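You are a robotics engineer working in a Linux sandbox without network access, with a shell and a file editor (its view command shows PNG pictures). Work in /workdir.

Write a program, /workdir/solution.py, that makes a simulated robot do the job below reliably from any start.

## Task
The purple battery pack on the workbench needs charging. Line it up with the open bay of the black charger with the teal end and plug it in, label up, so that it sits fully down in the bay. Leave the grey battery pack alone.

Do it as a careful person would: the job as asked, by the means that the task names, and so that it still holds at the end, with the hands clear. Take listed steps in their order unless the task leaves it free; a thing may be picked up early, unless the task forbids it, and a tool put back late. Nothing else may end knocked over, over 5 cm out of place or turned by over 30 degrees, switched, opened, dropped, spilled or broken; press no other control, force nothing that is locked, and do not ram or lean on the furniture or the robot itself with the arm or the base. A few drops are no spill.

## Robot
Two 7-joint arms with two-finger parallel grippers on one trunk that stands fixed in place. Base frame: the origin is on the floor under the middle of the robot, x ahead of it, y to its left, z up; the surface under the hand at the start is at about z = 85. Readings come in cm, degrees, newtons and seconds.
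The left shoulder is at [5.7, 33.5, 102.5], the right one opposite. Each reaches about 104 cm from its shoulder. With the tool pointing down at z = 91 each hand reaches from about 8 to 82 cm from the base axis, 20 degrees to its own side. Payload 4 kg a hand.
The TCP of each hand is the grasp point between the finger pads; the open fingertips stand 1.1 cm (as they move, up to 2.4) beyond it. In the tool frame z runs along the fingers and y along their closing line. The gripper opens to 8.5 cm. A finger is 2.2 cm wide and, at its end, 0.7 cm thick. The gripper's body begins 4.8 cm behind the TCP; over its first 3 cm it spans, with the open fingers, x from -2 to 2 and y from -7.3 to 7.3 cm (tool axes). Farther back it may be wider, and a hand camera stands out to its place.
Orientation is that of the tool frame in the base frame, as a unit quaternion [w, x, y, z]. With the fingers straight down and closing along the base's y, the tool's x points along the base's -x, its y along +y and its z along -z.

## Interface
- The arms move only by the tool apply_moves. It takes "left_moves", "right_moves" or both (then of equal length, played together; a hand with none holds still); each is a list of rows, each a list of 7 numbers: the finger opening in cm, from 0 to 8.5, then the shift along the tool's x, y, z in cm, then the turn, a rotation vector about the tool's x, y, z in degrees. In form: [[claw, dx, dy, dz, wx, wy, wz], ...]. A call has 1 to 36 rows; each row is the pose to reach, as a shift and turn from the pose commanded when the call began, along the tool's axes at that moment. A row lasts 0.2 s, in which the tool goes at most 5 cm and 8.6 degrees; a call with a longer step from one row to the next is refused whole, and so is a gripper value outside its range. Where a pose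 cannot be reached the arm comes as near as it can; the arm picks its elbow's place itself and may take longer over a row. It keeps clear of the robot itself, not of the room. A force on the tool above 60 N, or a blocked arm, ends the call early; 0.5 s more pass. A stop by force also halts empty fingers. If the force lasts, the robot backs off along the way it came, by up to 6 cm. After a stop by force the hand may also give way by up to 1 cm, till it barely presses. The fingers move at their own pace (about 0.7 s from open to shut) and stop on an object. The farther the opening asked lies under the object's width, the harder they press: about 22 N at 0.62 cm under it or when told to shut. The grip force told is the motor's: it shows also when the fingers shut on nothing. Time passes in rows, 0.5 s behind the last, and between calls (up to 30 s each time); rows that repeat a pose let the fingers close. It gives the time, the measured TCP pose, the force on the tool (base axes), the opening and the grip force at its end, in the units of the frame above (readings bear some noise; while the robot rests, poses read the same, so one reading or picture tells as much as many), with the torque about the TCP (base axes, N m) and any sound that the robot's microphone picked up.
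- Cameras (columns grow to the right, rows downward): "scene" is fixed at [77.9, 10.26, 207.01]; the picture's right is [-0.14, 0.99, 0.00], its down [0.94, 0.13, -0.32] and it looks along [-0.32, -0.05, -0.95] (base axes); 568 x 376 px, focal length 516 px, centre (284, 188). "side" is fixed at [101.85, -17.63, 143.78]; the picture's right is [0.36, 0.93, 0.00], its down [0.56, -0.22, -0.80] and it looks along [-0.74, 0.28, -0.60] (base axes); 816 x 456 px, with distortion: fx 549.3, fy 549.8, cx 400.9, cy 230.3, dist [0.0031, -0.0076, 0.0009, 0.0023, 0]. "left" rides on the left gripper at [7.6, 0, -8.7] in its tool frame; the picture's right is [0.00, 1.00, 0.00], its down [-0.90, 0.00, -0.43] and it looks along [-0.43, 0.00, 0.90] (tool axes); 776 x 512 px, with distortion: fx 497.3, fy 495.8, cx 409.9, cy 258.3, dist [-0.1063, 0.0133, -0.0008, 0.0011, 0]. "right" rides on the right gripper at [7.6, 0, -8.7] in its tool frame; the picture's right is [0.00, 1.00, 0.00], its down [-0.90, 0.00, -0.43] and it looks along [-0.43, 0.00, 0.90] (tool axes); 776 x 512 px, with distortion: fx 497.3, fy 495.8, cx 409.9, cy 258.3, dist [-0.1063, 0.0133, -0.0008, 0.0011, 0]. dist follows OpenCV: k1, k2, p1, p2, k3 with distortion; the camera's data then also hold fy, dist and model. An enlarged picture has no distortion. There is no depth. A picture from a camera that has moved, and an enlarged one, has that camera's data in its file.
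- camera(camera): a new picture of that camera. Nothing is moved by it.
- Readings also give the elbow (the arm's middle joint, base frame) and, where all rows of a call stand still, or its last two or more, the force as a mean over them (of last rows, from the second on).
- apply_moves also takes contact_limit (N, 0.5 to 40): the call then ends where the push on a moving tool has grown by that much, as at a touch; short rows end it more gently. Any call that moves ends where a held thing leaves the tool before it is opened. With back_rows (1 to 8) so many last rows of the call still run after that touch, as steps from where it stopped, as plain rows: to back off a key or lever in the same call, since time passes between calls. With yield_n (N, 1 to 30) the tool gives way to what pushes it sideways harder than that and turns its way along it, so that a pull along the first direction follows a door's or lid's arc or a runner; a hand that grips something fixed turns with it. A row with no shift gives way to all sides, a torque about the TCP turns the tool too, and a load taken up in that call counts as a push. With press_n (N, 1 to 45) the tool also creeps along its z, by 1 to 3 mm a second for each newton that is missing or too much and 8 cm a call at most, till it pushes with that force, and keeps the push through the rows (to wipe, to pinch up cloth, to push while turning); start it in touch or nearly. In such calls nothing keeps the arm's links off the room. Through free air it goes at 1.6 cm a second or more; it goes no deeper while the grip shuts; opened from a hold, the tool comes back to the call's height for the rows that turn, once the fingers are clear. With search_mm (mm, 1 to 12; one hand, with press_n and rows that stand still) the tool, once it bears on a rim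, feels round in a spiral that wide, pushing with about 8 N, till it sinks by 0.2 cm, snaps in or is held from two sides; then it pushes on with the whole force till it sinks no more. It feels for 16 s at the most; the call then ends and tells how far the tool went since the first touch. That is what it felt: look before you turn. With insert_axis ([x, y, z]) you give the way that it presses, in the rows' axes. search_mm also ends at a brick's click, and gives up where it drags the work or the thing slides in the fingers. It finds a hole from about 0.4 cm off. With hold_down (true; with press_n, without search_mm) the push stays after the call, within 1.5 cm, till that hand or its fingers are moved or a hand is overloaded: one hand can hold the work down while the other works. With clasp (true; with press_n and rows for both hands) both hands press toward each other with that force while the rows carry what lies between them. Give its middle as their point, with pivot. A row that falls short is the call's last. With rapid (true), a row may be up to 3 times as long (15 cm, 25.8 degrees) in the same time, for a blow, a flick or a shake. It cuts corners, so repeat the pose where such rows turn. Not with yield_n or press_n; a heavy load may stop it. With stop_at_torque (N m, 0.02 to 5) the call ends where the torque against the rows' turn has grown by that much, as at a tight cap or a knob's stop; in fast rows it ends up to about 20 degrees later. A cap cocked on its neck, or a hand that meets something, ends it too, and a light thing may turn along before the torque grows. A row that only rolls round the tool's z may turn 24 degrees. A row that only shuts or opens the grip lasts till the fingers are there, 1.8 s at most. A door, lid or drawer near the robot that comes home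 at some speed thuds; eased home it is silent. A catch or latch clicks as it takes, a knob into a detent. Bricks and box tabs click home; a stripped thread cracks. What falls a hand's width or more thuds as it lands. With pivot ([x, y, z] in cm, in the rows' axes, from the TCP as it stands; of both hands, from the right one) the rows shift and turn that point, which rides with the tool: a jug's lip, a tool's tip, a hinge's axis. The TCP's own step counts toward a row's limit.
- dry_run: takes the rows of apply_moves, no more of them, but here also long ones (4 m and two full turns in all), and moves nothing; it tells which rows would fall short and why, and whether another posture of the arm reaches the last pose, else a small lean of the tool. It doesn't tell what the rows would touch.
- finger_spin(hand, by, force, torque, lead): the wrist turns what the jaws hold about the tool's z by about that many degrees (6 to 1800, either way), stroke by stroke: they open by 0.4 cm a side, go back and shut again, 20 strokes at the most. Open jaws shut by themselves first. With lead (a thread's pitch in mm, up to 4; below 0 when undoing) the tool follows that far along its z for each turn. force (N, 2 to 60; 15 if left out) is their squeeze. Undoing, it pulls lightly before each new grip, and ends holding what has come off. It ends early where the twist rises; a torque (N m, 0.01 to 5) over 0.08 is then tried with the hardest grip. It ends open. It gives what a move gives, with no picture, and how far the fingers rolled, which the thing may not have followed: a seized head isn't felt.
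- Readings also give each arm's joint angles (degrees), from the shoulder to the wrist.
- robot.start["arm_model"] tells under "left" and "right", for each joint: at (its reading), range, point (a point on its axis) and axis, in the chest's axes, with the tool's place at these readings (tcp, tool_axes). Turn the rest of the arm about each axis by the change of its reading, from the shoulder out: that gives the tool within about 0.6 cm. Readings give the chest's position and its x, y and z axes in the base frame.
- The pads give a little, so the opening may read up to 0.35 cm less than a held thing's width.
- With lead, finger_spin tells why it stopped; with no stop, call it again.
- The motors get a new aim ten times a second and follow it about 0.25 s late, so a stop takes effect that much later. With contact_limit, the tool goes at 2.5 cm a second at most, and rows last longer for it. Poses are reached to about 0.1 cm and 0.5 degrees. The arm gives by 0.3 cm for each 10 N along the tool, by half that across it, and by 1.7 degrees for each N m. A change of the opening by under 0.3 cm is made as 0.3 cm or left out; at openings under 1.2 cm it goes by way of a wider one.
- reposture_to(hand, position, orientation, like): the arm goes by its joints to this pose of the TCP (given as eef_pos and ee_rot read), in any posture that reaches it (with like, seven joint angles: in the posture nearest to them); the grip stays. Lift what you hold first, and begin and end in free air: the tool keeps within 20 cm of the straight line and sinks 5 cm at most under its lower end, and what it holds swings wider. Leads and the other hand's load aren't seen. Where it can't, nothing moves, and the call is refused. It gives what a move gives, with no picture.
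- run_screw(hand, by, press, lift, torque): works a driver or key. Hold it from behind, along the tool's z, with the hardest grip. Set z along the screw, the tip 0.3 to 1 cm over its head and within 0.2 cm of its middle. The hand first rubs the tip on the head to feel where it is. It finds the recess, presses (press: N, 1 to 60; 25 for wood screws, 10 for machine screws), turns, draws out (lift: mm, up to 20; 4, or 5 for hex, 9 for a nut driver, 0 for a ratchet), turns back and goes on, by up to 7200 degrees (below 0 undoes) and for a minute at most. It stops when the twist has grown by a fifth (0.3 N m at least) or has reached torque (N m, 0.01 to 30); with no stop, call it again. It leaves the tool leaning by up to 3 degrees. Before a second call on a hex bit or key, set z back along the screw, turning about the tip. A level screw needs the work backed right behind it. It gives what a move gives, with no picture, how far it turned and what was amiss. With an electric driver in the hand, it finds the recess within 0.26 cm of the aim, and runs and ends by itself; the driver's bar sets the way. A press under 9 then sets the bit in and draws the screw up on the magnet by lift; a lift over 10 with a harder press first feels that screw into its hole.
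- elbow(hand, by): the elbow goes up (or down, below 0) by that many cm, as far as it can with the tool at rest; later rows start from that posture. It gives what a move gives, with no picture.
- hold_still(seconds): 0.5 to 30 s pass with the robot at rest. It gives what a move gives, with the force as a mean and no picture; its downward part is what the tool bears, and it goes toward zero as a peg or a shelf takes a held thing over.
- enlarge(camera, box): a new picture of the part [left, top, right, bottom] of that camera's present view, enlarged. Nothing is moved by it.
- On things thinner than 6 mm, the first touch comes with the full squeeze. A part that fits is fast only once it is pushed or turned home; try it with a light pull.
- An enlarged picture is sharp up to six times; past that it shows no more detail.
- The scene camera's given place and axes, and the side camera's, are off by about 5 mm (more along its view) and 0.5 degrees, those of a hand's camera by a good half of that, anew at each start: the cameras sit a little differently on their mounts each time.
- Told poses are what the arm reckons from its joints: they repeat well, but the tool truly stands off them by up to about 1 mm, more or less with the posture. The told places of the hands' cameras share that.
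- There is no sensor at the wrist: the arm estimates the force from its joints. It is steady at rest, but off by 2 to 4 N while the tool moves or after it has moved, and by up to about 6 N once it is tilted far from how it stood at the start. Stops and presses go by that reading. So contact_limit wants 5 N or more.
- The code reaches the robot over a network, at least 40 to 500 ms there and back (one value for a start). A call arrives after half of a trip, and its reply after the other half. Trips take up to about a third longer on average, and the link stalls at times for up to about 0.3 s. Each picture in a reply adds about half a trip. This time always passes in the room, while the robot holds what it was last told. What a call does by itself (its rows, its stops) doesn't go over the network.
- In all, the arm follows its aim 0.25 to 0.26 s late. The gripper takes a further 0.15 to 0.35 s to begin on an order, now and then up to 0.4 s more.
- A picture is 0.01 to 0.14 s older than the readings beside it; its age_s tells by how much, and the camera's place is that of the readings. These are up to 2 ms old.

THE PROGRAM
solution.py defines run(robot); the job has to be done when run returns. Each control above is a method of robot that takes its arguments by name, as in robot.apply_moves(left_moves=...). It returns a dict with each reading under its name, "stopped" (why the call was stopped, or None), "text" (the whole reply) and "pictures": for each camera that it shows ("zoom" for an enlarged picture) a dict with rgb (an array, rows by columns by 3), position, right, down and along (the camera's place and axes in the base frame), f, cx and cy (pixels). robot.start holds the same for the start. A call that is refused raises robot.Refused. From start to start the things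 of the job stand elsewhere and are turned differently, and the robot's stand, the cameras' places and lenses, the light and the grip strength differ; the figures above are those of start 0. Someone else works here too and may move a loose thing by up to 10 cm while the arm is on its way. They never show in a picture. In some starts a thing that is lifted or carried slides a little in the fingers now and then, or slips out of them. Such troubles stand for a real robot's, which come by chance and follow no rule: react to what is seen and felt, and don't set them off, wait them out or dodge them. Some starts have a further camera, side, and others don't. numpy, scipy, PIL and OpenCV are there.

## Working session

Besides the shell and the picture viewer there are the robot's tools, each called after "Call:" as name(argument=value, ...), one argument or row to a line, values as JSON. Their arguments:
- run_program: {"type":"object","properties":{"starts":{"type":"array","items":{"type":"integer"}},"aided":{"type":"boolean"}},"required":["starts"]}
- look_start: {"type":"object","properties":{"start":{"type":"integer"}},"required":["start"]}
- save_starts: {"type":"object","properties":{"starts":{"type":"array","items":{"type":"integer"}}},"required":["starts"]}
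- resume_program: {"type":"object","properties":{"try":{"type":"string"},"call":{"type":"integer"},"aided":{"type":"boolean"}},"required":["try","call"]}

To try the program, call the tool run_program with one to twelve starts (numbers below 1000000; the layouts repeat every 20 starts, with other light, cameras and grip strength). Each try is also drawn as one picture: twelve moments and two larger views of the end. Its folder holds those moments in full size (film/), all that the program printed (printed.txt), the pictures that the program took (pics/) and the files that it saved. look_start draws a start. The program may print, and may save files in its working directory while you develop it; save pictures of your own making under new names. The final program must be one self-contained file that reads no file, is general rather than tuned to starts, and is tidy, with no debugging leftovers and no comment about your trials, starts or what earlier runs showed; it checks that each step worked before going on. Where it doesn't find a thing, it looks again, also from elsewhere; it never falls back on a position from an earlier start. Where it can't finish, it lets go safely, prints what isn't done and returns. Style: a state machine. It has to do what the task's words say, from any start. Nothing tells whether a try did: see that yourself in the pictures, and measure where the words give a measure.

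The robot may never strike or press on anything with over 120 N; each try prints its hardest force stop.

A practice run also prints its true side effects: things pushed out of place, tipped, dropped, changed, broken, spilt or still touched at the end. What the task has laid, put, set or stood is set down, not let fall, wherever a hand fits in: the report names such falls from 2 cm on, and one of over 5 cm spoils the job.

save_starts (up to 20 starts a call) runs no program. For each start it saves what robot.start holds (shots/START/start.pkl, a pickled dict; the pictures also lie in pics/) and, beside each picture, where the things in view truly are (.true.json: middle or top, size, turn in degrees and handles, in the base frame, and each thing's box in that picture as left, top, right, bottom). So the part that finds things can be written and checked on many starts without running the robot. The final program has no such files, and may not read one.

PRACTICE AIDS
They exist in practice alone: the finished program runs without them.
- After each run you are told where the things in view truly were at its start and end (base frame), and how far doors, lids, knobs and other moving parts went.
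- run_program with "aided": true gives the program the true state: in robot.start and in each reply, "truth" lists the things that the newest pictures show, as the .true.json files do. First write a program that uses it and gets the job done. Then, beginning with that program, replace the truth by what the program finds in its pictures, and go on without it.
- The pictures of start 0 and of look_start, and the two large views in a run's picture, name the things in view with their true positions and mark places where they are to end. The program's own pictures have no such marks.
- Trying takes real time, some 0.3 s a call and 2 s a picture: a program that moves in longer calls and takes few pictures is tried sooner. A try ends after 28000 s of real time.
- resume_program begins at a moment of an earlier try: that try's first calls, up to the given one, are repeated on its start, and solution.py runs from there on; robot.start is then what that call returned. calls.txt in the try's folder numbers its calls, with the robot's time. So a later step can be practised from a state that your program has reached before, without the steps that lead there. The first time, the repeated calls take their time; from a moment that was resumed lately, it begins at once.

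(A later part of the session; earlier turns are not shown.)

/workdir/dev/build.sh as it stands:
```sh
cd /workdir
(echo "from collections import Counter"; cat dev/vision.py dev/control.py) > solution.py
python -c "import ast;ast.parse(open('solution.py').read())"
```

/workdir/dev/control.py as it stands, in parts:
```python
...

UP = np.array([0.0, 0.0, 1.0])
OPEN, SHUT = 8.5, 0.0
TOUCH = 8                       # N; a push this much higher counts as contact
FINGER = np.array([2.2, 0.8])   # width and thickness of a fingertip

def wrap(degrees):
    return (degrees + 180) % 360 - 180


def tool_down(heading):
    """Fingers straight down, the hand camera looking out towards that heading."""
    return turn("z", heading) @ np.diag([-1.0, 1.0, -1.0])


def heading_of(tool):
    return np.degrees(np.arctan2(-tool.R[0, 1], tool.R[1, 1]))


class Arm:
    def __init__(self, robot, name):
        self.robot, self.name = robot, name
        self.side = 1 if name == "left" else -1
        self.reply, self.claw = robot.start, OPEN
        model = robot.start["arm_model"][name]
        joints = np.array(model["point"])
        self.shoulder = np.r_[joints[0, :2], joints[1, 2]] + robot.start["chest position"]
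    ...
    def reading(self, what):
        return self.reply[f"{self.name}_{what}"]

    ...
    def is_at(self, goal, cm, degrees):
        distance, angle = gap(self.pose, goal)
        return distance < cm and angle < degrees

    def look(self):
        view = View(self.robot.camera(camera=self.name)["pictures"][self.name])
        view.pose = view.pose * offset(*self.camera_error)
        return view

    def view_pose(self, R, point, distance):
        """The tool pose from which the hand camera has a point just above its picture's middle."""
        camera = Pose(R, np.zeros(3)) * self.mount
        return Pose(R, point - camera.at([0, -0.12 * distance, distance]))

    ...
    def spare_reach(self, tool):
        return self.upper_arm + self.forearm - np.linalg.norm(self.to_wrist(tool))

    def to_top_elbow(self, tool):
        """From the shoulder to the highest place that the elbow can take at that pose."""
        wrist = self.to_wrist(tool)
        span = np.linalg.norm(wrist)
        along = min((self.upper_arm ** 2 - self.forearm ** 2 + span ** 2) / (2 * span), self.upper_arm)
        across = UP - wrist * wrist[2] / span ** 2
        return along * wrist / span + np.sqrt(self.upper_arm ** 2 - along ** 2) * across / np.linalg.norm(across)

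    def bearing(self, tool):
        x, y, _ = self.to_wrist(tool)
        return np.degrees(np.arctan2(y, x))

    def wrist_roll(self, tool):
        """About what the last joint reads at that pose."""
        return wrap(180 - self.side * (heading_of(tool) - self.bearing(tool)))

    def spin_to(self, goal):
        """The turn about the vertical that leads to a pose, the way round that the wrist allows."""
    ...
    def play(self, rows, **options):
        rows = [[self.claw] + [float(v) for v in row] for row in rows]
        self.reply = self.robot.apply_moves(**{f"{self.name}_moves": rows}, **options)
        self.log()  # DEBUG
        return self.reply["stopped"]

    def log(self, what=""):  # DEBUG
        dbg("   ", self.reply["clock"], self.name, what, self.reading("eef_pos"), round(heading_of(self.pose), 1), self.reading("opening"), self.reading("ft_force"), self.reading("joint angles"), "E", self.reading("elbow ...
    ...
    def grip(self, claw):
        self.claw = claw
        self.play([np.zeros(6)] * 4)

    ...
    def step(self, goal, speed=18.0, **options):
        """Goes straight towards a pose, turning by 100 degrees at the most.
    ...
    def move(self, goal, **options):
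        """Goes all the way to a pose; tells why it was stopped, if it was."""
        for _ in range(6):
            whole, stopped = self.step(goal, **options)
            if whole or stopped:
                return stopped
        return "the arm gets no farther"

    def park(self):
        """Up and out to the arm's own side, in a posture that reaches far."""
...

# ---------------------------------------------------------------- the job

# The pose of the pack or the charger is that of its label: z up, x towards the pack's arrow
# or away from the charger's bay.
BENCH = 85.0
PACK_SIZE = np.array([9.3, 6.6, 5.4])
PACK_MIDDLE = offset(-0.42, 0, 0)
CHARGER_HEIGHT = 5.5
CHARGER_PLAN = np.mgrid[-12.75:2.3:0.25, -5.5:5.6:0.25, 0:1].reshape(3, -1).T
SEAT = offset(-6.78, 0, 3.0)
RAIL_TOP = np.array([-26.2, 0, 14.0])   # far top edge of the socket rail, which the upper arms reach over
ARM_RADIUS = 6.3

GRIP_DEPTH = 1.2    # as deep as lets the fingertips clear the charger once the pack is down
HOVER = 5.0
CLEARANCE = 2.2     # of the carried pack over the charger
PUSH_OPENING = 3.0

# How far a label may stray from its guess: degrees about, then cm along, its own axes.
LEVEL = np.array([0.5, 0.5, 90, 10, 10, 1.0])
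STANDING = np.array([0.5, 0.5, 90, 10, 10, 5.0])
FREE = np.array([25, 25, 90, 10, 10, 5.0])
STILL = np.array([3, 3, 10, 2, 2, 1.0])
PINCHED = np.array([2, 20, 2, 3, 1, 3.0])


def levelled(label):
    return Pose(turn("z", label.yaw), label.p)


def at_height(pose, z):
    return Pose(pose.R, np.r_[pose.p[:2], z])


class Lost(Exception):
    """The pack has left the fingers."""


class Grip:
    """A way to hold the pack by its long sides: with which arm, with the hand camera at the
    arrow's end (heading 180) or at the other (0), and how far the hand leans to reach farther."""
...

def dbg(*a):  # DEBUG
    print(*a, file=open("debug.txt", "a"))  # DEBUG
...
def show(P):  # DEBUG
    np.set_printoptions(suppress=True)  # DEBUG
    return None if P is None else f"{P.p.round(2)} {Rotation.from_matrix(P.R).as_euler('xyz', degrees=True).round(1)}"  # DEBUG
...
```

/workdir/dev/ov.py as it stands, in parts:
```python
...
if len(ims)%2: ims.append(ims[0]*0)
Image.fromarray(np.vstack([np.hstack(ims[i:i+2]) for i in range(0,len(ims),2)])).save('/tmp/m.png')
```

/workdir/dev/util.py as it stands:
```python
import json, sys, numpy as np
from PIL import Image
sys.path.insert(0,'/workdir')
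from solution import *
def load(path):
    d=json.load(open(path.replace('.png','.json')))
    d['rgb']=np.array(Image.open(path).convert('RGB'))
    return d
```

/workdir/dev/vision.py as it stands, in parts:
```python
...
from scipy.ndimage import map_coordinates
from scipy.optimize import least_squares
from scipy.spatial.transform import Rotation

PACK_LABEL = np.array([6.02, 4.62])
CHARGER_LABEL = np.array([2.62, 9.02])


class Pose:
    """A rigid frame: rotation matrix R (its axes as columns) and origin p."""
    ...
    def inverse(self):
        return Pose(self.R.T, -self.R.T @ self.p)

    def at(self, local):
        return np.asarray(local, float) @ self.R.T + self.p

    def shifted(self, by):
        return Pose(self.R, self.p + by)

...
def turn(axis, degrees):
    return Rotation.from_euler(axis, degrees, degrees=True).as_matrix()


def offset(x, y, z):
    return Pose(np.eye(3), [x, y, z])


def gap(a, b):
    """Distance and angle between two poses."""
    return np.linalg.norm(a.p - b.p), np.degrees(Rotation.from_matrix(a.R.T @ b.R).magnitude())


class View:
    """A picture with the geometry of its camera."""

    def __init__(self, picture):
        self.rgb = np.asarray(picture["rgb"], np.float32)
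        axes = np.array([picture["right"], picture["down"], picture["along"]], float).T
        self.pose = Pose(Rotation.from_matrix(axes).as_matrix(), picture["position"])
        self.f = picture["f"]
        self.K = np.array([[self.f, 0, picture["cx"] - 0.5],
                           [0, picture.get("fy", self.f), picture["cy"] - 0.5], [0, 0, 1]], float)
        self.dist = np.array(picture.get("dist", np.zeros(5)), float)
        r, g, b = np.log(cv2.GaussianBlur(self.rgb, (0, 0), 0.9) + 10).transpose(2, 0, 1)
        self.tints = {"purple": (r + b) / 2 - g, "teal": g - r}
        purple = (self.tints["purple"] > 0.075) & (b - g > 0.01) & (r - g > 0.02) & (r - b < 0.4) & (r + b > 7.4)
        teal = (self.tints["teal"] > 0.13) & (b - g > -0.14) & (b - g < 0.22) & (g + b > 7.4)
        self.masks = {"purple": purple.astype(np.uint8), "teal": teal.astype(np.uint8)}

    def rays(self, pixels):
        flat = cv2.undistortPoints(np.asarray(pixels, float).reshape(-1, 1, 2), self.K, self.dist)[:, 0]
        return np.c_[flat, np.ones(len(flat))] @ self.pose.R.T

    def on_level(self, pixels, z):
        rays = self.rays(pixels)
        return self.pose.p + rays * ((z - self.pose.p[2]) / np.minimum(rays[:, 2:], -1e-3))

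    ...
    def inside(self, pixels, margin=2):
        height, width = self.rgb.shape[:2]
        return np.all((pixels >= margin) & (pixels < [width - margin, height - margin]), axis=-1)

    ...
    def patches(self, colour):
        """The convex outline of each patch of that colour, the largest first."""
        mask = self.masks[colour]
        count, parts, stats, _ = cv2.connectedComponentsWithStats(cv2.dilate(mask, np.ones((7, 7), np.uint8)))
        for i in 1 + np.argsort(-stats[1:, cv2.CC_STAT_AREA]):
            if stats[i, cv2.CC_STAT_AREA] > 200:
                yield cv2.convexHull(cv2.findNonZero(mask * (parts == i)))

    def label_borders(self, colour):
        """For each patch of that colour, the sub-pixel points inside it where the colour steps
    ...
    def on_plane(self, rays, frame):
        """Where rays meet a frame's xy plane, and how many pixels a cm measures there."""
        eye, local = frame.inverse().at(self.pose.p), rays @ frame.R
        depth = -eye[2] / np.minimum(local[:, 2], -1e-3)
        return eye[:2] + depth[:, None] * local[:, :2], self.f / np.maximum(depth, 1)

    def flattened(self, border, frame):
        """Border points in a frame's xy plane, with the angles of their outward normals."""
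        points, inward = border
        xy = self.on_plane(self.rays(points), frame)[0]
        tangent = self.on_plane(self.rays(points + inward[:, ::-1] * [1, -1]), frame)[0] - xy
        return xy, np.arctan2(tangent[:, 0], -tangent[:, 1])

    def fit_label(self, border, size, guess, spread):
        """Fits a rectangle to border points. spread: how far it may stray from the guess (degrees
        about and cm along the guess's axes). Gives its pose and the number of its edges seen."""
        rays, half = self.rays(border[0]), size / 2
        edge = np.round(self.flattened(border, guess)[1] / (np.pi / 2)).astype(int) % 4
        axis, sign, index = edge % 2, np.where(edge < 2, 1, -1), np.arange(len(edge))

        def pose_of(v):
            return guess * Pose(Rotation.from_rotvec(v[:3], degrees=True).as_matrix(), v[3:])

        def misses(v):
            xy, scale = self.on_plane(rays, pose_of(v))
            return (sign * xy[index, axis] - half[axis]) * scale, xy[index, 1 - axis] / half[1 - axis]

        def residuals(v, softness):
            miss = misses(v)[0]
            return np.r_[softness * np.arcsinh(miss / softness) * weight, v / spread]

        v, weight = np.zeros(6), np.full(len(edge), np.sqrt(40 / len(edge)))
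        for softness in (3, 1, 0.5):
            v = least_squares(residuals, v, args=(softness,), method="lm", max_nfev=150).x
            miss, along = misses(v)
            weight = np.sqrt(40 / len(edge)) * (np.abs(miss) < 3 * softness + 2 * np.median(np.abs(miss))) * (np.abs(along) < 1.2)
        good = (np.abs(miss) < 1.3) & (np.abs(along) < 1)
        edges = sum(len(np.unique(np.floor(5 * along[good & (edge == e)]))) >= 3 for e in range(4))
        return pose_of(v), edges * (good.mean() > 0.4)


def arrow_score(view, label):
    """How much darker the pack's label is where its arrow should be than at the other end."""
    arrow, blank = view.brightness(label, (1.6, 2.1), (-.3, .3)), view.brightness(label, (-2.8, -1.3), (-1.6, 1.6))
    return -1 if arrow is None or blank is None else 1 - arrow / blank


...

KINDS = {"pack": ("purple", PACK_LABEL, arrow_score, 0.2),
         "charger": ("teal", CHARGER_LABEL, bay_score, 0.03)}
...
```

```bash
cd /workdir && python - <<'E'
v=open('dev/vision.py').read()
def rep(s,a,b):
    assert s.count(a)==1,(s.count(a),a)
    return s.replace(a,b)
v=rep(v,'from scipy.optimize import least_squares','from scipy.optimize import least_squares, minimize')
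v=rep(v,'''PACK_LABEL = np.array([6.02, 4.62])
CHARGER_LABEL = np.array([2.62, 9.02])
''','''BENCH = 85.0
UP = np.array([0.0, 0.0, 1.0])


# ---------------------------------------------------------------- geometry
''')
v=rep(v,'''class View:''','''def wrap(degrees):
    return (degrees + 180) % 360 - 180


def levelled(pose):
    return Pose(turn("z", pose.yaw), pose.p)


def at_height(pose, z):
    return Pose(pose.R, np.r_[pose.p[:2], z])


def nudged(pose, v):
    """A pose turned by v[:3] degrees about, and shifted by v[3:] along, its own axes."""
    return pose * Pose(Rotation.from_rotvec(v[:3], degrees=True).as_matrix(), v[3:])


# ---------------------------------------------------------------- pictures

class View:''')
a=v.index('        purple = (self.tints["purple"] > 0.075)'); b=v.index('    def rays(self')
v=v[:a]+'''        purplish = (self.tints["purple"] > 0.075) & (r - g > 0.02) & (r - b < 0.8)
        masks = {"purplish": purplish,      # also where the wood's light falls on the purple
                 "purple": purplish & (b - g > 0.01) & (r - b < 0.4) & (r + b > 7.4),
                 "teal": (self.tints["teal"] > 0.13) & (b - g > -0.14) & (b - g < 0.22) & (g + b > 7.4),
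                 "wood": (r - b > 0.4) & (g > 4.5)}
        self.masks = {colour: mask.astype(np.uint8) for colour, mask in masks.items()}

'''+v[b:]
v=rep(v,'''        def pose_of(v):
            return guess * Pose(Rotation.from_rotvec(v[:3], degrees=True).as_matrix(), v[3:])

        def misses(v):
            xy, scale = self.on_plane(rays, pose_of(v))''','''        def misses(v):
            xy, scale = self.on_plane(rays, nudged(guess, v))''')
v=rep(v,"return pose_of(v), edges *","return nudged(guess, v), edges *")
v=rep(v,'''def arrow_score''','''# ---------------------------------------------------------------- labels

def arrow_score''')
a=v.index('KINDS = {')
v=v[:a]+'''# A label: the colour round it, its size, where it sits on its thing, how to tell its two ends
# apart and the least score that this takes. The pack's pose is that of the middle of its upper
# face, with x towards the arrow; the charger's is that of its label, with x away from the bay.
Label = namedtuple("Label", "colour size place score least")
PACK = Label("purple", np.array([6.02, 4.62]), offset(0.42, 0, 0), arrow_score, 0.2)
CHARGER = Label("teal", np.array([2.62, 9.02]), offset(0, 0, 0), bay_score, 0.03)

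# How far a label may stray from its guess: degrees about, then cm along, its own axes.
LEVEL = np.array([0.5, 0.5, 90, 10, 10, 1.0])
STANDING = np.array([0.5, 0.5, 90, 10, 10, 5.0])
FREE = np.array([25, 25, 90, 10, 10, 5.0])
STILL = np.array([3, 3, 10, 2, 2, 1.0])
PINCHED = np.array([2, 20, 2, 3, 1, 3.0])


def rough_labels(view, border, size, plane, spread):
    """Poses parallel to a frame's xy plane whose rectangle about matches the border points."""
    xy, normals = view.flattened(border, plane)
    yaw = np.angle(np.exp(4j * normals).sum()) / 4
    R = turn("z", np.degrees(yaw))
    edge = np.round((normals - yaw) / (np.pi / 2)).astype(int) % 4
    if np.bincount(edge, minlength=4).min() < 3:
        return
    high, low = np.reshape([np.median((xy @ R[:2, :2])[edge == e, e % 2]) for e in range(4)], (2, 2))
    if min(high - low) < 0.5:
        return
    scale = np.sqrt(size.prod() / np.prod(high - low))
    origin = plane.at(R @ np.r_[(high + low) / 2, 0])
    if spread[5] > 1:
        origin = view.pose.p + (origin - view.pose.p) * scale
    if 0.5 < scale < 2:
        yield Pose(plane.R @ R, origin)
        yield Pose(plane.R @ R @ turn("z", 90), origin)


def find_label(view, label, plane, spread):
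    """The pose of a thing whose label is seen whole, looked for round a frame's xy plane; or None."""
    best, least = None, label.least
    for border in view.label_borders(label.colour):
        for guess in rough_labels(view, border, label.size, plane, spread):
            fit, edges = view.fit_label(border, label.size, guess, spread)
            for pose in (fit, fit * Pose(turn("z", 180), np.zeros(3))) if edges == 4 else ():
                score = label.score(view, pose)
                if score > least:
                    best, least = pose * label.place.inverse(), score
    return best


def track_label(view, label, guess, spread):
    """The pose of a thing near a guess, from three edges of its label or more; or None."""
    for border in view.label_borders(label.colour):
        fit, edges = view.fit_label(border, label.size, guess * label.place, spread)
        pose = fit * label.place.inverse()
        if edges >= 3 and np.linalg.norm(pose.p - guess.p) < 4:
            return pose
    return None


# ---------------------------------------------------------------- a pack that has tumbled

class Lie:
    """A way for the pack to rest. In the frame of its upper face: its size, with y across the
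    faces that the fingers take, and the direction in which its label faces."""

    def __init__(self, size, facing):
        self.size, self.facing = np.array(size), np.array(facing)
        _, self.width, self.height = size


UPRIGHT = Lie([9.3, 6.6, 5.4], [0, 0, 1])
ON_SIDE = Lie([9.3, 5.4, 6.6], [0, -1, 0])
ON_END = Lie([6.6, 5.4, 9.3], [0, -1, 0])
UPSIDE_DOWN = Lie([9.3, 6.6, 5.4], [0, 0, -1])


class Silhouette:
    """The colours that a view shows round a purple patch, to be matched with a purple and black box."""

    # How ill each colour (neutral, purple, wood) suits the background, the purple half and the black half.
    COSTS = np.array([[0, 1, 0], [0.7, 0, 1], [0, 1, 0.7]])

    def __init__(self, view, outline):
        within = cv2.fillConvexPoly(np.zeros_like(view.masks["purplish"]), outline, 1)
        rims = cv2.findContours(view.masks["purplish"] * within, cv2.RETR_EXTERNAL, cv2.CHAIN_APPROX_SIMPLE)[0]
        purple = cv2.drawContours(np.zeros_like(within), rims, -1, 1, cv2.FILLED)
        centre = np.argwhere(within).mean(axis=0)[::-1]
        self.eye, self.aim = view.pose.p, view.rays(centre)[0]
        self.place = view.on_level(centre, BENCH + 7)[0]
        span, index = 9 * view.f / np.linalg.norm(self.place - self.eye), np.arange(4000)
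        spiral = span * np.sqrt(index / len(index)) * np.exp(1j * np.pi * (3 - np.sqrt(5)) * index)
        pixels = np.round(centre + np.c_[spiral.real, spiral.imag])
        pixels = pixels[view.inside(pixels)]
        columns, rows = pixels.astype(int).T
        self.rays = view.rays(pixels)
        self.colours = np.where(purple[rows, columns], 1, 2 * view.masks["wood"][rows, columns])

    def misfit(self, lie, top):
        """How much a box there leaves unexplained, as a share of the purple."""
        eye, rays = top.inverse().at(self.eye) + lie.height / 2 * UP, self.rays @ top.R
        reach = (lie.size / 2 - 0.16) / np.abs(rays)
        entry, leave = (-eye / rays - reach).max(axis=1), (-eye / rays + reach).min(axis=1)
        black = (eye + entry[:, None] * rays) @ lie.facing < -0.35
        return self.COSTS[(entry < leave) * (1 + black), self.colours].sum() / max((self.colours == 1).sum(), 1)


def find_silhouette(view, colour, near, radius):
    """The largest patch of that colour that lies near a place; or None."""
    silhouettes = (Silhouette(view, outline) for outline in view.patches(colour))
    return next((s for s in silhouettes if np.linalg.norm((s.place - near)[:2]) < radius), None)


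def fit_body(silhouettes):
    """How the pack rests and the pose of its upper face, from views of it from two sides; or None."""
    across = [np.eye(3) - np.outer(s.aim, s.aim) / (s.aim @ s.aim) for s in silhouettes]
    patch = np.linalg.solve(sum(across) + 0.01 * np.eye(3),
                            sum(a @ s.eye for a, s in zip(across, silhouettes)) + 0.01 * silhouettes[0].place)

    def misfit(fit):
        return np.mean([s.misfit(*fit) for s in silhouettes]) + 0.001 * fit[1].tilt

    def improve(fit, degrees, cm):
        lie, top = fit
        steps = np.r_[degrees, cm, cm, cm]
        options = {"initial_simplex": np.r_[np.zeros((1, 6)), np.eye(6)], "maxfev": 160}
        found = minimize(lambda v: misfit((lie, nudged(top, v * steps))), np.zeros(6),
                         method="Nelder-Mead", options=options)
        return lie, nudged(top, found.x * steps)

    fits = []
    for lie in (UPRIGHT, ON_SIDE, ON_END, UPSIDE_DOWN):
        to_top = offset(0, -1.2 * lie.facing[1], 2 - 1.3 * lie.facing[2])
        guesses = [(lie, Pose(turn("z", yaw), patch) * to_top) for yaw in range(0, 360, 15)]
        fits += [improve(fit, [0, 0, 10], 1) for fit in sorted(guesses, key=misfit)[:3]]
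    fits.sort(key=misfit)
    best = improve(fits[0], [0, 0, 3], 0.3)
    if misfit(best) > 0.12:
        fits = [improve(fit, [lean, lean, 10], 1) for fit in fits[:5] for lean in (20, -20)]
        leaning = improve(min(fits, key=misfit), [8, 8, 4], 0.4)
        dbg("    level", round(misfit(best), 2), "leaning", round(misfit(leaning), 2), show(leaning[1]))  # DEBUG
        if misfit(leaning) < 0.7 * misfit(best):
            best = leaning
    dbg("    body", best[0].size, best[0].facing, show(best[1]), round(misfit(best), 2))  # DEBUG
    return best if misfit(best) < 0.45 else None
'''
open('dev/vision.py','w').write(v)

c=open('dev/control.py').read()
c=rep(c,'UP = np.array([0.0, 0.0, 1.0])\n','')
c=rep(c,'''def wrap(degrees):
    return (degrees + 180) % 360 - 180


''','')
a=c.index('# ---------------------------------------------------------------- the job'); b=c.index('def dbg(')
c=c[:a]+'''# ---------------------------------------------------------------- the job

# In the charger's frame:
CHARGER_HEIGHT = 5.5
CHARGER_PLAN = np.mgrid[-12.75:2.3:0.25, -5.5:5.6:0.25, 0:1].reshape(3, -1).T
SEAT = offset(-7.2, 0, 3.0)
RAIL_TOP = np.array([-26.2, 0, 14.0])   # far top edge of the socket rail, which the upper arms reach over
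TIPPING_EDGE = Pose(turn("z", 90), [17.8, 0, -CHARGER_HEIGHT])  # leaves the leaning hand clear of the charger

ARM_RADIUS = 6.3
GRIP_DEPTH = 1.2    # as deep as lets the fingertips clear the charger once the pack is down
HOVER = 5.0
CLEARANCE = 2.2     # of the carried pack over the charger
PUSH_OPENING = 3.0
MOST_VISITS = 30    # to any one state


class Lost(Exception):
    """The pack has left the fingers."""


class Grip:
    """A way to take the pack from above: with which arm, with the hand camera at the pack's +x
    end (heading 0) or at the other (180), and how far the hand leans to reach farther."""

    def __init__(self, arm, heading, lean):
        self.arm, self.heading, self.lean = arm, heading, lean
        self.tool = Pose(tool_down(heading) @ turn("y", lean), [0, 0, lean / 90 - GRIP_DEPTH])

    def on(self, pack, above=0.0):
        return pack * self.tool.shifted(above * UP)


class Job:
    """A state machine: each state does one step, checks it and returns the next state."""

    def __init__(self, robot):
        self.robot = robot
        self.arms = [Arm(robot, "right"), Arm(robot, "left")]
        self.grips = [Grip(*way) for way in product(self.arms, (180, 0), (0, 10, 20, 30))]
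        self.grip = None                # the grip in use
        self.pack = None                # the pose of the pack's upper face
        self.lie = UPRIGHT
        self.glimpsed = False           # only the pack's rough place is known
        self.charger = None
        self.sighted_by = set()         # the arms whose cameras have measured the charger
        self.held = None                # the pack in the tool's frame, while it is held
        self.free_place = None          # where the pack last lay free on the bench
        self.sander = np.zeros((0, 3))
        self.snags = np.zeros((0, 3))   # where fingers met something beside the pack
        self.failed = set()             # grips that did not get over the pack
        self.visits = Counter()

    def run(self):
        state = self.survey
        while state is not None:
            self.visits[state.__name__] += 1
            if self.visits[state.__name__] > (8 if state == self.survey else MOST_VISITS):
                state = self.give_up
            dbg("State:", state.__name__)  # DEBUG
            try:
                state = state()
            except Lost:
                state = self.recover
            except self.robot.Refused as refusal:
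                print("A call was refused:", refusal)
                state = self.give_up if state != self.give_up else self.report_failure

    # Places

    @property
    def arm(self):
        return self.grip.arm

    @property
    def seat(self):
        return self.charger * SEAT

    @property
    def target(self):
        """Where the pack is to be let go: in the bay, or, if it has tumbled, on a lower edge
        in front of the charger, tipped past its balance."""
        if self.lie is UPRIGHT:
            return self.seat
        angle = max(np.degrees(np.arctan2(self.lie.width, self.lie.height)) + 10, 54)
        tipped = Pose(turn("x", -angle), np.zeros(3))
        return self.charger * TIPPING_EDGE * tipped * offset(0, -self.lie.width / 2, self.lie.height)

    @property
    def carry_height(self):
        return self.charger.p[2] + CLEARANCE + self.lie.height

    def over_bay(self, yaw):
        """The pack at carrying height where the hand has room to turn."""
        return at_height(Pose(turn("z", yaw), self.seat.p), self.carry_height)

    def is_seated(self):
        off = self.seat.inverse() * self.pack
        dbg("    seat", show(off))  # DEBUG
        return np.abs(off.p[:2]).max() < 0.6 and abs(off.p[2]) < 0.25 and off.tilt < 3 and abs(off.yaw) < 6

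    def space_round(self, frame, size, snags=True):
        """The gap between a level rectangle and the charger, or the places where fingers were stopped."""
        points = np.r_[self.charger.at(CHARGER_PLAN), self.snags if snags else self.snags[:0]]
        beyond = np.abs(frame.inverse().at(points)[:, :2]) - np.divide(size[:2], 2)
        return (np.linalg.norm(np.maximum(beyond, 0), axis=1) + np.minimum(beyond.max(axis=1), 0)).min()

    def finger_room(self, pack):
        if pack.p[2] > self.charger.p[2] + 2:
            return np.inf
        return self.space_round(levelled(pack), [FINGER[0], OPEN + 2 * FINGER[1]])

    def strain(self, arm, tool):
        """How ill a pose suits an arm: out of reach, the wrist at its end, the upper arm low
        over the socket rail, or the hand camera close to the rail or the sander."""
        edge, elbow = self.charger.at(RAIL_TOP) - arm.shoulder, arm.to_top_elbow(tool)
        headroom = (edge[0] * elbow[2] - edge[2] * elbow[0]) / np.hypot(elbow[0], elbow[2]) - ARM_RADIUS
        camera = (tool * arm.mount).p
        to_sander = np.linalg.norm((self.sander - camera)[:, :2], axis=1).min(initial=np.inf)
        excess = [0.8 - arm.spare_reach(tool), abs(arm.wrist_roll(tool)) - 158, 3 - headroom,
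                  -15.5 - self.charger.inverse().at(camera)[0], 9 - to_sander]
        return np.maximum(excess, 0) @ [10, 1, 4, 3, 2]

    def cost(self, grip):
        arm, start, end = grip.arm, grip.on(self.pack), grip.on(self.target)
        lift = max(self.carry_height - self.pack.p[2], HOVER) * UP
        strain = max(self.strain(arm, tool) for tool in (start, start.shifted(lift), end))
        swing = abs(arm.wrist_roll(start) - arm.wrist_roll(end))
        return (strain + 0.15 * grip.lean + swing / 90 + (grip.heading == 0) - 2 * (arm in self.sighted_by)
                - (grip is self.grip) + 30 * (grip in self.failed))

    # Senses and motions

    def overviews(self):
        """Pictures of the bench, with how to read them: from the fixed cameras, then from the hands."""
        for name in ("scene", "side"):
            if name in self.robot.start["pictures"]:
                view = View(self.robot.camera(camera=name)["pictures"][name])
                if name == "scene":
                    teal = cv2.morphologyEx(view.masks["teal"], cv2.MORPH_OPEN, np.ones((7, 7)))
                    pixels = 4 * np.argwhere(teal[::4, ::4])[:, ::-1]
                    self.sander = view.on_level(pixels, BENCH + CHARGER_HEIGHT) if len(pixels) else self.sander[:0]
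                yield view, LEVEL
        for arm in self.arms:
            for x, y in ((40, 20), (44, 4), (54, 10)):
                arm.move(Pose(tool_down(0), [x, y * arm.side, BENCH + 30]))
                yield arm.look(), FREE
            arm.park()

    def see_pack(self, view):
        """Measures the pack by its label, if that faces up and is in the picture."""
        pack = find_label(view, PACK, self.pack, FREE) or find_label(view, PACK, levelled(self.pack), FREE)
        dbg("    pack", show(pack))  # DEBUG
        if pack is None or pack.tilt > 55:
            return False
        self.pack, self.lie, self.glimpsed = levelled(pack) if pack.tilt < 3 else pack, UPRIGHT, False
        return True

    def track_pack(self, view, guess, spread):
        """A tumbled pack shows no label from above, so there the guess has to do."""
        return track_label(view, PACK, guess, spread) if self.lie is UPRIGHT else guess

    def see_held(self):
        """Makes sure that the pack is in the fingers and measures how it sits there.
        Gives the picture, or None if the label cannot be made out."""
        arm = self.arm
        for _ in range(2):
            if arm.reading("opening") < self.lie.width - 1:
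                raise Lost
            view = arm.look()
            pack = self.track_pack(view, arm.pose * self.held, PINCHED)
            dbg("    held", show(pack), "in grip", pack and show(self.grip.tool * arm.pose.inverse() * pack))  # DEBUG
            if pack is not None:
                self.held, self.pack = arm.pose.inverse() * pack, pack
                return view
            arm.grip(SHUT)
        return None

    def bring_pack(self, pose, **options):
        return self.arm.move(pose * self.held.inverse(), **options)

    def let_go(self):
        self.arm.grip(OPEN)
        self.held = None
        self.arm.move(self.arm.pose.shifted(HOVER * UP), speed=10)

    def set_down(self):
        """Stands the held pack on the free bench."""
        pack, place = self.arm.pose * self.held, at_height(self.free_place, self.carry_height)
        self.bring_pack(at_height(pack, max(pack.p[2], self.carry_height)))
        if abs(wrap(pack.yaw - place.yaw)) > 20:
            self.bring_pack(self.over_bay(pack.yaw))
            self.bring_pack(self.over_bay(place.yaw))
        self.bring_pack(place)
        self.bring_pack(at_height(place, BENCH + self.lie.height - 1), contact_limit=TOUCH)
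        self.pack = levelled(self.arm.pose * self.held)
        self.let_go()

    def rise(self, arm):
        """Takes a hand off the bench, to the free space over the charger."""
        if self.charger is not None and arm.pose.p[2] < self.charger.p[2] + 18:
            arm.move(Pose(tool_down(heading_of(arm.pose)), self.seat.p + 19.5 * UP))

    def clear_away(self, arm):
        self.rise(arm)
        arm.park()

    # States

    def survey(self):
        """Clears the view and finds pack, charger and sander roughly."""
        for arm in self.arms:
            self.clear_away(arm)
        pack = patch = charger = None
        for view, spread in self.overviews():
            pack = pack or find_label(view, PACK, offset(0, 0, BENCH + UPRIGHT.height), spread)
            charger = charger or find_label(view, CHARGER, offset(0, 0, BENCH + CHARGER_HEIGHT), LEVEL)
            dbg("    pack", show(pack), "charger", show(charger))  # DEBUG
            if charger and not (self.sighted_by and gap(charger, self.charger)[0] < 3):
                self.charger, self.sighted_by = levelled(charger), set()
            if self.charger is None:
                continue
            patch = patch or find_silhouette(view, "purple", self.charger.p, 40)
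            if pack or (patch and spread is FREE):
                break
        if self.charger is None or not (pack or patch):
            return self.survey if self.visits["survey"] % 3 else self.give_up
        local = self.charger.inverse().at(self.sander)
        self.sander = self.sander[(np.linalg.norm(local[:, :2], axis=1) > 9) & (local[:, 0] > -15)]
        self.pack, self.lie = levelled(pack) if pack else offset(*patch.place), UPRIGHT
        self.glimpsed = pack is None or self.space_round(self.pack, [0, 0], snags=False) < 1
        return self.plan

    def plan(self):
        """Chooses the grip that suits both where the pack is and where it has to go."""
        self.grip = min(self.grips, key=self.cost)
        dbg("    grip", self.arm.name, self.grip.heading, self.grip.lean, round(self.cost(self.grip), 1))  # DEBUG
        for arm in self.arms:
            if arm is not self.arm:
                self.clear_away(arm)
        if self.arm not in self.sighted_by:
            return self.sight_charger
        return self.inspect if self.glimpsed else self.approach

    def sight_charger(self):
        """Measures the charger from two opposite sides, which also tells how far the hand camera
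        stands off its given place."""
        arm, cameras, poses = self.arm, [], []
        arm.move(Pose(tool_down(heading_of(arm.pose)), self.seat.p + 19.5 * UP))
        for heading in (180 - self.grip.heading, self.grip.heading):
            for distance in (21, 28):
                arm.move(arm.view_pose(tool_down(self.charger.yaw + heading), self.charger.p, distance))
                view = arm.look()
                pose = find_label(view, CHARGER, self.charger, STANDING)
                dbg("    charger", show(pose))  # DEBUG
                if pose is not None:
                    cameras.append(view.pose.R)
                    poses.append(pose)
                    break
        if len(poses) == 2:
            first, second = (pose.p for pose in poses)
            error = np.linalg.solve(np.r_[(cameras[1] - cameras[0])[:2], cameras[1][2:]],
                                    np.r_[(first - second)[:2], BENCH + CHARGER_HEIGHT - second[2]])
            dbg("    error", error.round(2))  # DEBUG
            if np.linalg.norm(error) > 2:
                return self.survey
            arm.camera_error += error
            charger = levelled(poses[1]).shifted(cameras[1] @ error)
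            if not self.sighted_by and gap(charger, self.charger)[0] < 3:
                self.pack = self.pack.shifted(charger.p - self.charger.p)
            self.charger = charger
        elif not self.sighted_by:
            return self.survey
        self.sighted_by.add(arm)
        return self.plan

    def inspect(self):
        """Looks at the pack from two sides to tell how it lies."""
        arm, silhouettes = self.arm, []
        self.pack = at_height(levelled(self.pack), BENCH + 7)
        self.rise(arm)
        for swing in (-65, 65):
            R = tool_down(arm.bearing(Pose(tool_down(0), self.pack.p)) + 180 + swing)
            arm.move(arm.view_pose(R, self.pack.p, 28))
            view = arm.look()
            if self.see_pack(view):
                return self.verify if self.is_seated() else self.plan
            silhouettes.append(find_silhouette(view, "purplish", self.pack.p, 18))
            if silhouettes[-1] is None:
                return self.survey
            self.pack = offset(*silhouettes[-1].place)
        body = fit_body(silhouettes)
        if body is None:
            return self.survey
        (self.lie, self.pack), self.glimpsed = body, False
        self.failed.clear()
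        return self.plan

    def approach(self):
        """Hovers over the pack until it is seen to lie still, square under the open fingers."""
        arm, hover = self.arm, self.grip.on(self.pack, HOVER)
        if abs(arm.spin_to(hover)) > 30:
            for heading in (heading_of(arm.pose), heading_of(hover)):
                over_charger = Pose(tool_down(heading), self.charger.at([-2, 0, 12]))
                if not arm.is_at(over_charger, 5, 10):
                    arm.move(over_charger)
        if np.linalg.norm((hover.p - arm.pose.p)[:2]) > 4:
            arm.move(hover.shifted(3 * UP + 0.25 * (self.seat.p - hover.p) * [1, 1, 0]))
        for _ in range(5):
            hover, before = self.grip.on(self.pack, HOVER), self.pack
            if arm.move(hover, contact_limit=TOUCH + 4) or not arm.is_at(hover, 1.0, 5):
                self.failed.add(self.grip)
                return self.plan
            view = arm.look()
            if self.lie is UPRIGHT:
                there = self.see_pack(view)
            else:
                silhouette = find_silhouette(view, "purplish", self.pack.p, 10)
                there = silhouette is not None and silhouette.misfit(self.lie, self.pack) < 0.7
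                dbg("    misfit", silhouette and silhouette.misfit(self.lie, self.pack))  # DEBUG
            if not there:
                return self.relocate
            distance, angle = gap(self.pack, before)
            if distance > 2 or angle > 10:
                self.failed.clear()
                return self.plan
            if distance < 0.2 and angle < 1.5:
                dbg("    room", round(self.finger_room(self.pack), 2))  # DEBUG
                return self.grasp if self.finger_room(self.pack) > 0.2 else self.make_room
        return self.relocate

    def relocate(self):
        """Looks for the pack again from where the hand is, and failing that from farther off."""
        self.robot.hold_still(seconds=1.0)
        if not self.see_pack(self.arm.look()):
            self.arm.move(self.arm.pose.shifted(3 * UP))
            return self.inspect
        return self.verify if self.is_seated() else self.plan

    def make_room(self):
        """Pushes the pack by one of its ends to where both fingers fit down beside it."""
        arm, pack, size, pushes = self.arm, levelled(self.pack), self.lie.size, []
        lead = 0.8
        least = min(self.space_round(pack, size, snags=False), 0) - 0.1
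        for end in (1, -1):
            behind = pack * offset(end * ((size[0] + FINGER[0]) / 2 + lead), 0, 0)
            if self.space_round(behind, [FINGER[0], PUSH_OPENING + 2 * FINGER[1]]) < 0.2:
                continue
            for slant in (-20, 0, 20):
                for length in np.arange(1.5, 7.1, 0.5):
                    way = -end * length * turn("z", pack.yaw + slant)[:, 0]
                    if self.space_round(pack.shifted(way), size, snags=False) < least:
                        break
                    if self.finger_room(pack.shifted(way)) > 0.7:
                        start = self.grip.on(behind)
                        stray = gap(pack.shifted(way), self.free_place or self.charger)[0]
                        pushes.append((length + 0.5 * stray + self.strain(arm, start), start,
                                       start.shifted(way - end * lead * pack.R[:, 0])))
                        break
        if not pushes:
            self.snags = self.snags[:0]
            return self.grasp
        _, start, end = min(pushes, key=lambda push: push[0])
        dbg("    push", show(start), show(end))  # DEBUG
        arm.grip(PUSH_OPENING)
        if not (arm.move(start.shifted(HOVER * UP), contact_limit=TOUCH + 4) or arm.move(start, contact_limit=TOUCH)):
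            arm.move(end, contact_limit=2 * TOUCH)
            self.pack = pack.shifted(arm.pose.p - start.p)
            arm.move(arm.pose.shifted(0.1 * (start.p - end.p)))
        else:
            self.snags = np.r_[self.snags, [start.p]]
        arm.move(at_height(arm.pose, start.p[2] + HOVER), speed=10)
        arm.grip(OPEN)
        return self.plan if self.lie is UPRIGHT else self.inspect

    def grasp(self):
        """Lowers the fingers round the pack, sees that it is still between them and shuts them."""
        arm, hover = self.arm, self.arm.pose
        touched = arm.move(self.grip.on(self.pack), contact_limit=TOUCH)
        pack = self.track_pack(arm.look(), self.pack, STILL)
        dbg("    between", show(pack))  # DEBUG
        if pack is None:
            self.failed.add(self.grip)
        else:
            off = self.grip.on(pack).inverse() * arm.pose
            if abs(off.p[0]) < 0.6 and abs(off.p[1]) < 0.5 and off.p[2] > -0.9 and abs(off.yaw) < 4:
                arm.grip(SHUT)
                if abs(arm.reading("opening") - self.lie.width) < 0.5:
                    self.held = arm.pose.inverse() * pack
                    if self.free_place is None or pack.p[2] < BENCH + self.lie.height + 0.5:
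                        self.free_place = levelled(pack)
                    return self.lift
                arm.grip(OPEN)
            elif touched and gap(pack, self.pack)[0] < 0.5:
                tips = arm.pose.at([[0, side * (OPEN + FINGER[1]) / 2, 0] for side in (1, -1)])
                self.snags = np.r_[self.snags, tips]
        arm.move(hover, speed=10)
        return self.plan if self.lie is UPRIGHT else self.inspect

    def lift(self):
        """Lifts the pack straight up to just over the charger's top."""
        if self.see_held() is None:
            return self.put_back
        self.bring_pack(at_height(self.pack, max(self.carry_height, self.pack.p[2] + 1)), speed=10)
        return self.put_back if self.see_held() is None else self.carry

    def carry(self):
        """Brings the pack over the bay and turns it there, a stretch at a time."""
        for yaw in (self.pack.yaw, self.target.yaw):
            for _ in range(6):
                whole, stopped = self.arm.step(self.over_bay(yaw) * self.held.inverse())
                if self.see_held() is None or stopped:
                    return self.put_back
                if whole:
                    break
        return self.align if self.lie is UPRIGHT else self.tip_over

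    def tip_over(self):
        """Rests a tumbled pack on its lower edge, past its balance, and lets it sink over one finger."""
        arm, target = self.arm, self.target
        for height in (CHARGER_HEIGHT + CLEARANCE, 3):
            stopped = self.bring_pack(target.shifted(height * UP), speed=12)
            if self.see_held() is None or stopped:
                return self.put_back
        self.bring_pack(target.shifted(-UP), contact_limit=TOUCH)
        arm.move(arm.pose.shifted(0.4 * UP))
        arm.grip(min(self.lie.width + 2, OPEN))
        self.held = None
        arm.move(arm.pose * offset(0, 0, -4), speed=3)
        arm.move(arm.pose.shifted(8 * UP))
        arm.grip(OPEN)
        return self.inspect

    def align(self):
        """Brings the pack's foot square over the bay's mouth, by what the hand camera sees."""
        for _ in range(6):
            view = self.see_held()
            if view is None:
                return self.put_back
            charger = track_label(view, CHARGER, self.charger, STANDING)
            if charger is not None:
                self.charger = levelled(charger)
            mouth = self.seat.shifted(2.9 * UP)
            off, angle = (mouth.inverse() * self.pack).p, gap(mouth, self.pack)[1]
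            aside = np.abs(off[:2]).max()
            dbg("    off", off.round(2), round(angle, 1), "charger", show(charger))  # DEBUG
            if aside < 0.12 and abs(off[2]) < 0.3 and angle < 1:
                return self.insert
            self.bring_pack(at_height(mouth, self.carry_height) if aside > 1 or angle > 6 else mouth, speed=6)
        return self.insert if aside < 0.3 else self.put_back

    def insert(self):
        """Lowers the pack to the bay's floor and presses it home."""
        arm = self.arm
        touched = self.bring_pack(self.seat.shifted(-0.9 * UP), speed=2.5, contact_limit=TOUCH)
        if self.see_held() is None:
            return self.put_back
        off = self.seat.inverse() * self.pack
        dbg("    off", show(off))  # DEBUG
        if -0.4 < off.p[2] < 0.8 and off.tilt < 6:
            arm.play([np.zeros(6)] * 8, press_n=14, insert_axis=(arm.pose.R.T @ -UP).tolist())
            return self.release
        self.bring_pack(at_height(self.pack, self.carry_height), speed=6)
        return self.align if touched and self.visits["insert"] % 2 else self.put_back

    def release(self):
        self.let_go()
        return self.verify

    def verify(self):
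        """Measures the pack against the charger once the fingers are off it."""
        arm, R = self.arm, tool_down(self.charger.yaw + self.grip.heading)
        arm.move(arm.view_pose(R, self.seat.p, 19))
        if not self.see_pack(arm.look()):
            return self.inspect
        arm.move(arm.view_pose(R, self.charger.p, 22))
        charger = track_label(arm.look(), CHARGER, self.charger, STANDING)
        dbg("    charger", show(charger))  # DEBUG
        if charger is not None:
            self.charger = levelled(charger)
        return self.finish if self.is_seated() else self.plan

    def recover(self):
        """The pack has slipped out: frees the hand and looks where it lies."""
        print("The pack slipped out of the fingers.")
        self.pack, self.held = self.arm.pose * self.held, None
        self.arm.move(self.arm.pose.shifted(2 * UP))
        self.arm.grip(OPEN)
        return self.relocate

    def put_back(self):
        """Stands the pack on the bench again, to begin afresh."""
        self.set_down()
        return self.inspect

    def finish(self):
        self.clear_away(self.arm)
        print("The purple pack sits fully down in the charger, label up, its arrow to the teal end.")

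    def give_up(self):
        if self.held is not None:
            self.set_down()
        for arm in self.arms:
            self.clear_away(arm)
        return self.report_failure

    def report_failure(self):
        print("Not done: the purple pack is not seated in the charger.")


'''+c[b:]
open('dev/control.py','w').write(c)
open('dev/build.sh','w').write('''cd /workdir
(printf "from collections import Counter, namedtuple\\nfrom itertools import product\\n\\n"; cat dev/vision.py dev/control.py $1) > solution.py
python -c "import ast;ast.parse(open('solution.py').read())"
''')
E
sh dev/build.sh; python -m pyflakes solution.py 2>&1 | head; cat > dev/t_body.py <<'E'
import pickle,glob,sys,time
sys.path.insert(0,'/workdir/dev')
from util import *
import solution
solution.dbg=lambda *a: print(*a) if 'level' in a[0] else None
np.set_printoptions(suppress=True,precision=2)
names={UPRIGHT:'up',ON_SIDE:'side',ON_END:'end',UPSIDE_DOWN:'down'}
for f in sorted(glob.glob('runs/01[01]_start*/drop*.pkl')):
    d=pickle.load(open(f,'rb')); vs=[]
    for p in d['views']:
        v=View(p); v.pose=v.pose*offset(*d['error']); vs.append(v)
    t=time.time(); c=np.array(d['truth']['centre'])
    r=fit_body([find_silhouette(v,'purplish',c,18) for v in vs])
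    lie,top=r
    L=[find_label(v,PACK,offset(0,0,92),FREE) for v in vs]
    print(f[5:], names[lie], top.at([0,0,-lie.height/2])-c, 'tilt %.1f yaw %.1f'%(top.tilt,top.yaw), 'true',d['truth']['tilt'],d['truth']['yaw'],'%.1fs'%(time.time()-t), [l and (l.at([0,0,-2.7])-c, round(l.tilt)) for l in L][0])
E
python dev/t_body.py
```

```text
python3.13: No module named pyflakes
010_start3/drop1.pkl side [ 0.19 -0.01 -0.27] tilt 0.0 yaw 95.2 true 90 -175.0 2.4s None
011_start0/drop1.pkl side [ 0.05 -0.05 -0.18] tilt 0.0 yaw 99.8 true 90 55.0 3.1s None
011_start1/drop1.pkl side [-0.01 -0.01 -0.23] tilt 0.0 yaw 85.4 true 90 112.0 2.6s None
011_start10/drop1.pkl up [-0.04 -0.02  0.03] tilt 0.0 yaw -68.0 true 0 22.0 3.3s (array([ 0.04, -0.07, -0.02]), 0)
011_start11/drop1.pkl up [-0.24  0.13  0.02] tilt 0.0 yaw 42.3 true 5 132.0 3.1s (array([-0.09,  0.16,  0.01]), 4)
011_start11/drop2.pkl side [-0.02 -0.01  0.09] tilt 0.0 yaw 91.2 true 90 -180.0 2.7s None
011_start12/drop1.pkl up [-0.1   0.1  -0.04] tilt 0.0 yaw 87.9 true 0 -2.0 2.7s (array([-0.05,  0.12, -0.06]), 0)
011_start12/drop2.pkl up [-0.06  0.12 -0.03] tilt 0.0 yaw 89.8 true 0 0.0 2.8s (array([-0.  ,  0.14, -0.04]), 0)
011_start12/drop3.pkl up [-0.1   0.17  0.11] tilt 0.0 yaw 109.3 true 0 19.0 2.7s (array([ 0.  ,  0.21, -0.04]), 0)
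011_start2/drop1.pkl end [-0.08 -0.1  -0.17] tilt 0.0 yaw 112.3 true 90 113.0 2.5s None
011_start4/drop1.pkl up [-0.26 -0.1   0.19] tilt 0.0 yaw -179.3 true 18 91.0 2.2s (array([ 0.12, -0.11, -0.05]), 17)
    level 1.0 leaning 1.0 [ 61.66  -5.68 113.13] [  0.    0.  136.9]Traceback (most recent call last):
  File "/workdir/dev/t_body.py", line 14, in <module>
    lie,top=r
    ^^^^^^^
TypeError: cannot unpack non-iterable NoneType object
```

```bash
cd /workdir && cat > dev/t_drop.py <<'E'
import pickle,glob,sys
sys.path.insert(0,'/workdir/dev')
from util import *
ims=[]
for s in (5,7,9):
    f=sorted(glob.glob(f'runs/011_start{s}/drop*.pkl'))[-1]
    d=pickle.load(open(f,'rb'))
    for p in d['views']:
        v=View(p)
        im=np.array(p['rgb']).copy()
        im[v.masks['purplish']>0]=(255,0,255)
        for o in v.patches('purplish'): cv2.polylines(im,[o],True,(0,255,0),2)
        ims.append(cv2.resize(im,None,fx=.7,fy=.7))
Image.fromarray(np.vstack([np.hstack(ims[i:i+2]) for i in (0,2,4)])).save('/tmp/m.png')
E
python dev/t_drop.py
```

```text
(no output)
```

View /tmp/m.png

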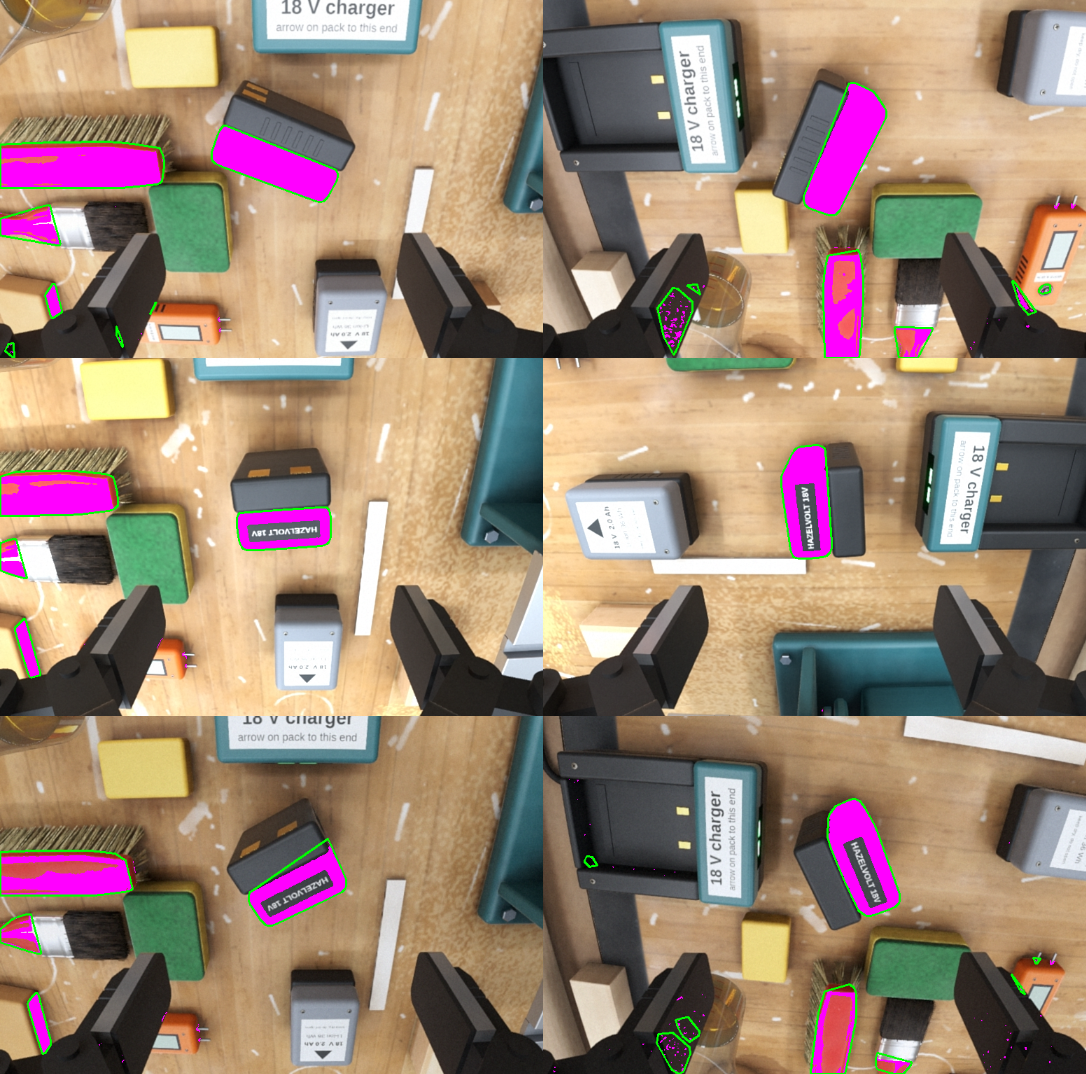

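```bash
cd /workdir && cat > dev/t_col.py <<'E'
import pickle,glob,sys
sys.path.insert(0,'/workdir/dev')
from util import *
import matplotlib; matplotlib.use('Agg')
import matplotlib.pyplot as plt
A=[];B=[]
for f in sorted(glob.glob('runs/01[01]_start*/drop*.pkl')):
    d=pickle.load(open(f,'rb'))
    for p in d['views']:
        v=View(p)
        r,g,b=np.log(cv2.GaussianBlur(v.rgb,(0,0),0.9)+10).transpose(2,0,1)
        c=np.array(d['truth']['centre'])
        for o in v.patches('purplish'):
            w=cv2.fillConvexPoly(np.zeros_like(v.masks['purple']),o,1)*cv2.erode(v.masks['purplish'],np.ones((3,3)))>0
            if w.sum()<300: continue
            pl=v.on_level(np.argwhere(w).mean(0)[::-1],90)[0]
            X=np.c_[(r-b)[w],r[w],v.tints['purple'][w]][::7]
            (A if np.linalg.norm((pl-c)[:2])<7 else B).append(X)
A=np.vstack(A);B=np.vstack(B)
f,ax=plt.subplots(1,2,figsize=(11,4.5))
for a,k in zip(ax,(1,2)):
    a.plot(B[:,0],B[:,k],'r,');a.plot(A[:,0],A[:,k],'b,');a.grid()
plt.savefig('/tmp/m.png',dpi=90)
E
python dev/t_col.py
```

```text
Traceback (most recent call last):
  File "/workdir/dev/t_col.py", line 4, in <module>
    import matplotlib; matplotlib.use('Agg')
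    ^^^^^^^^^^^^^^^^^
ModuleNotFoundError: No module named 'matplotlib'
```

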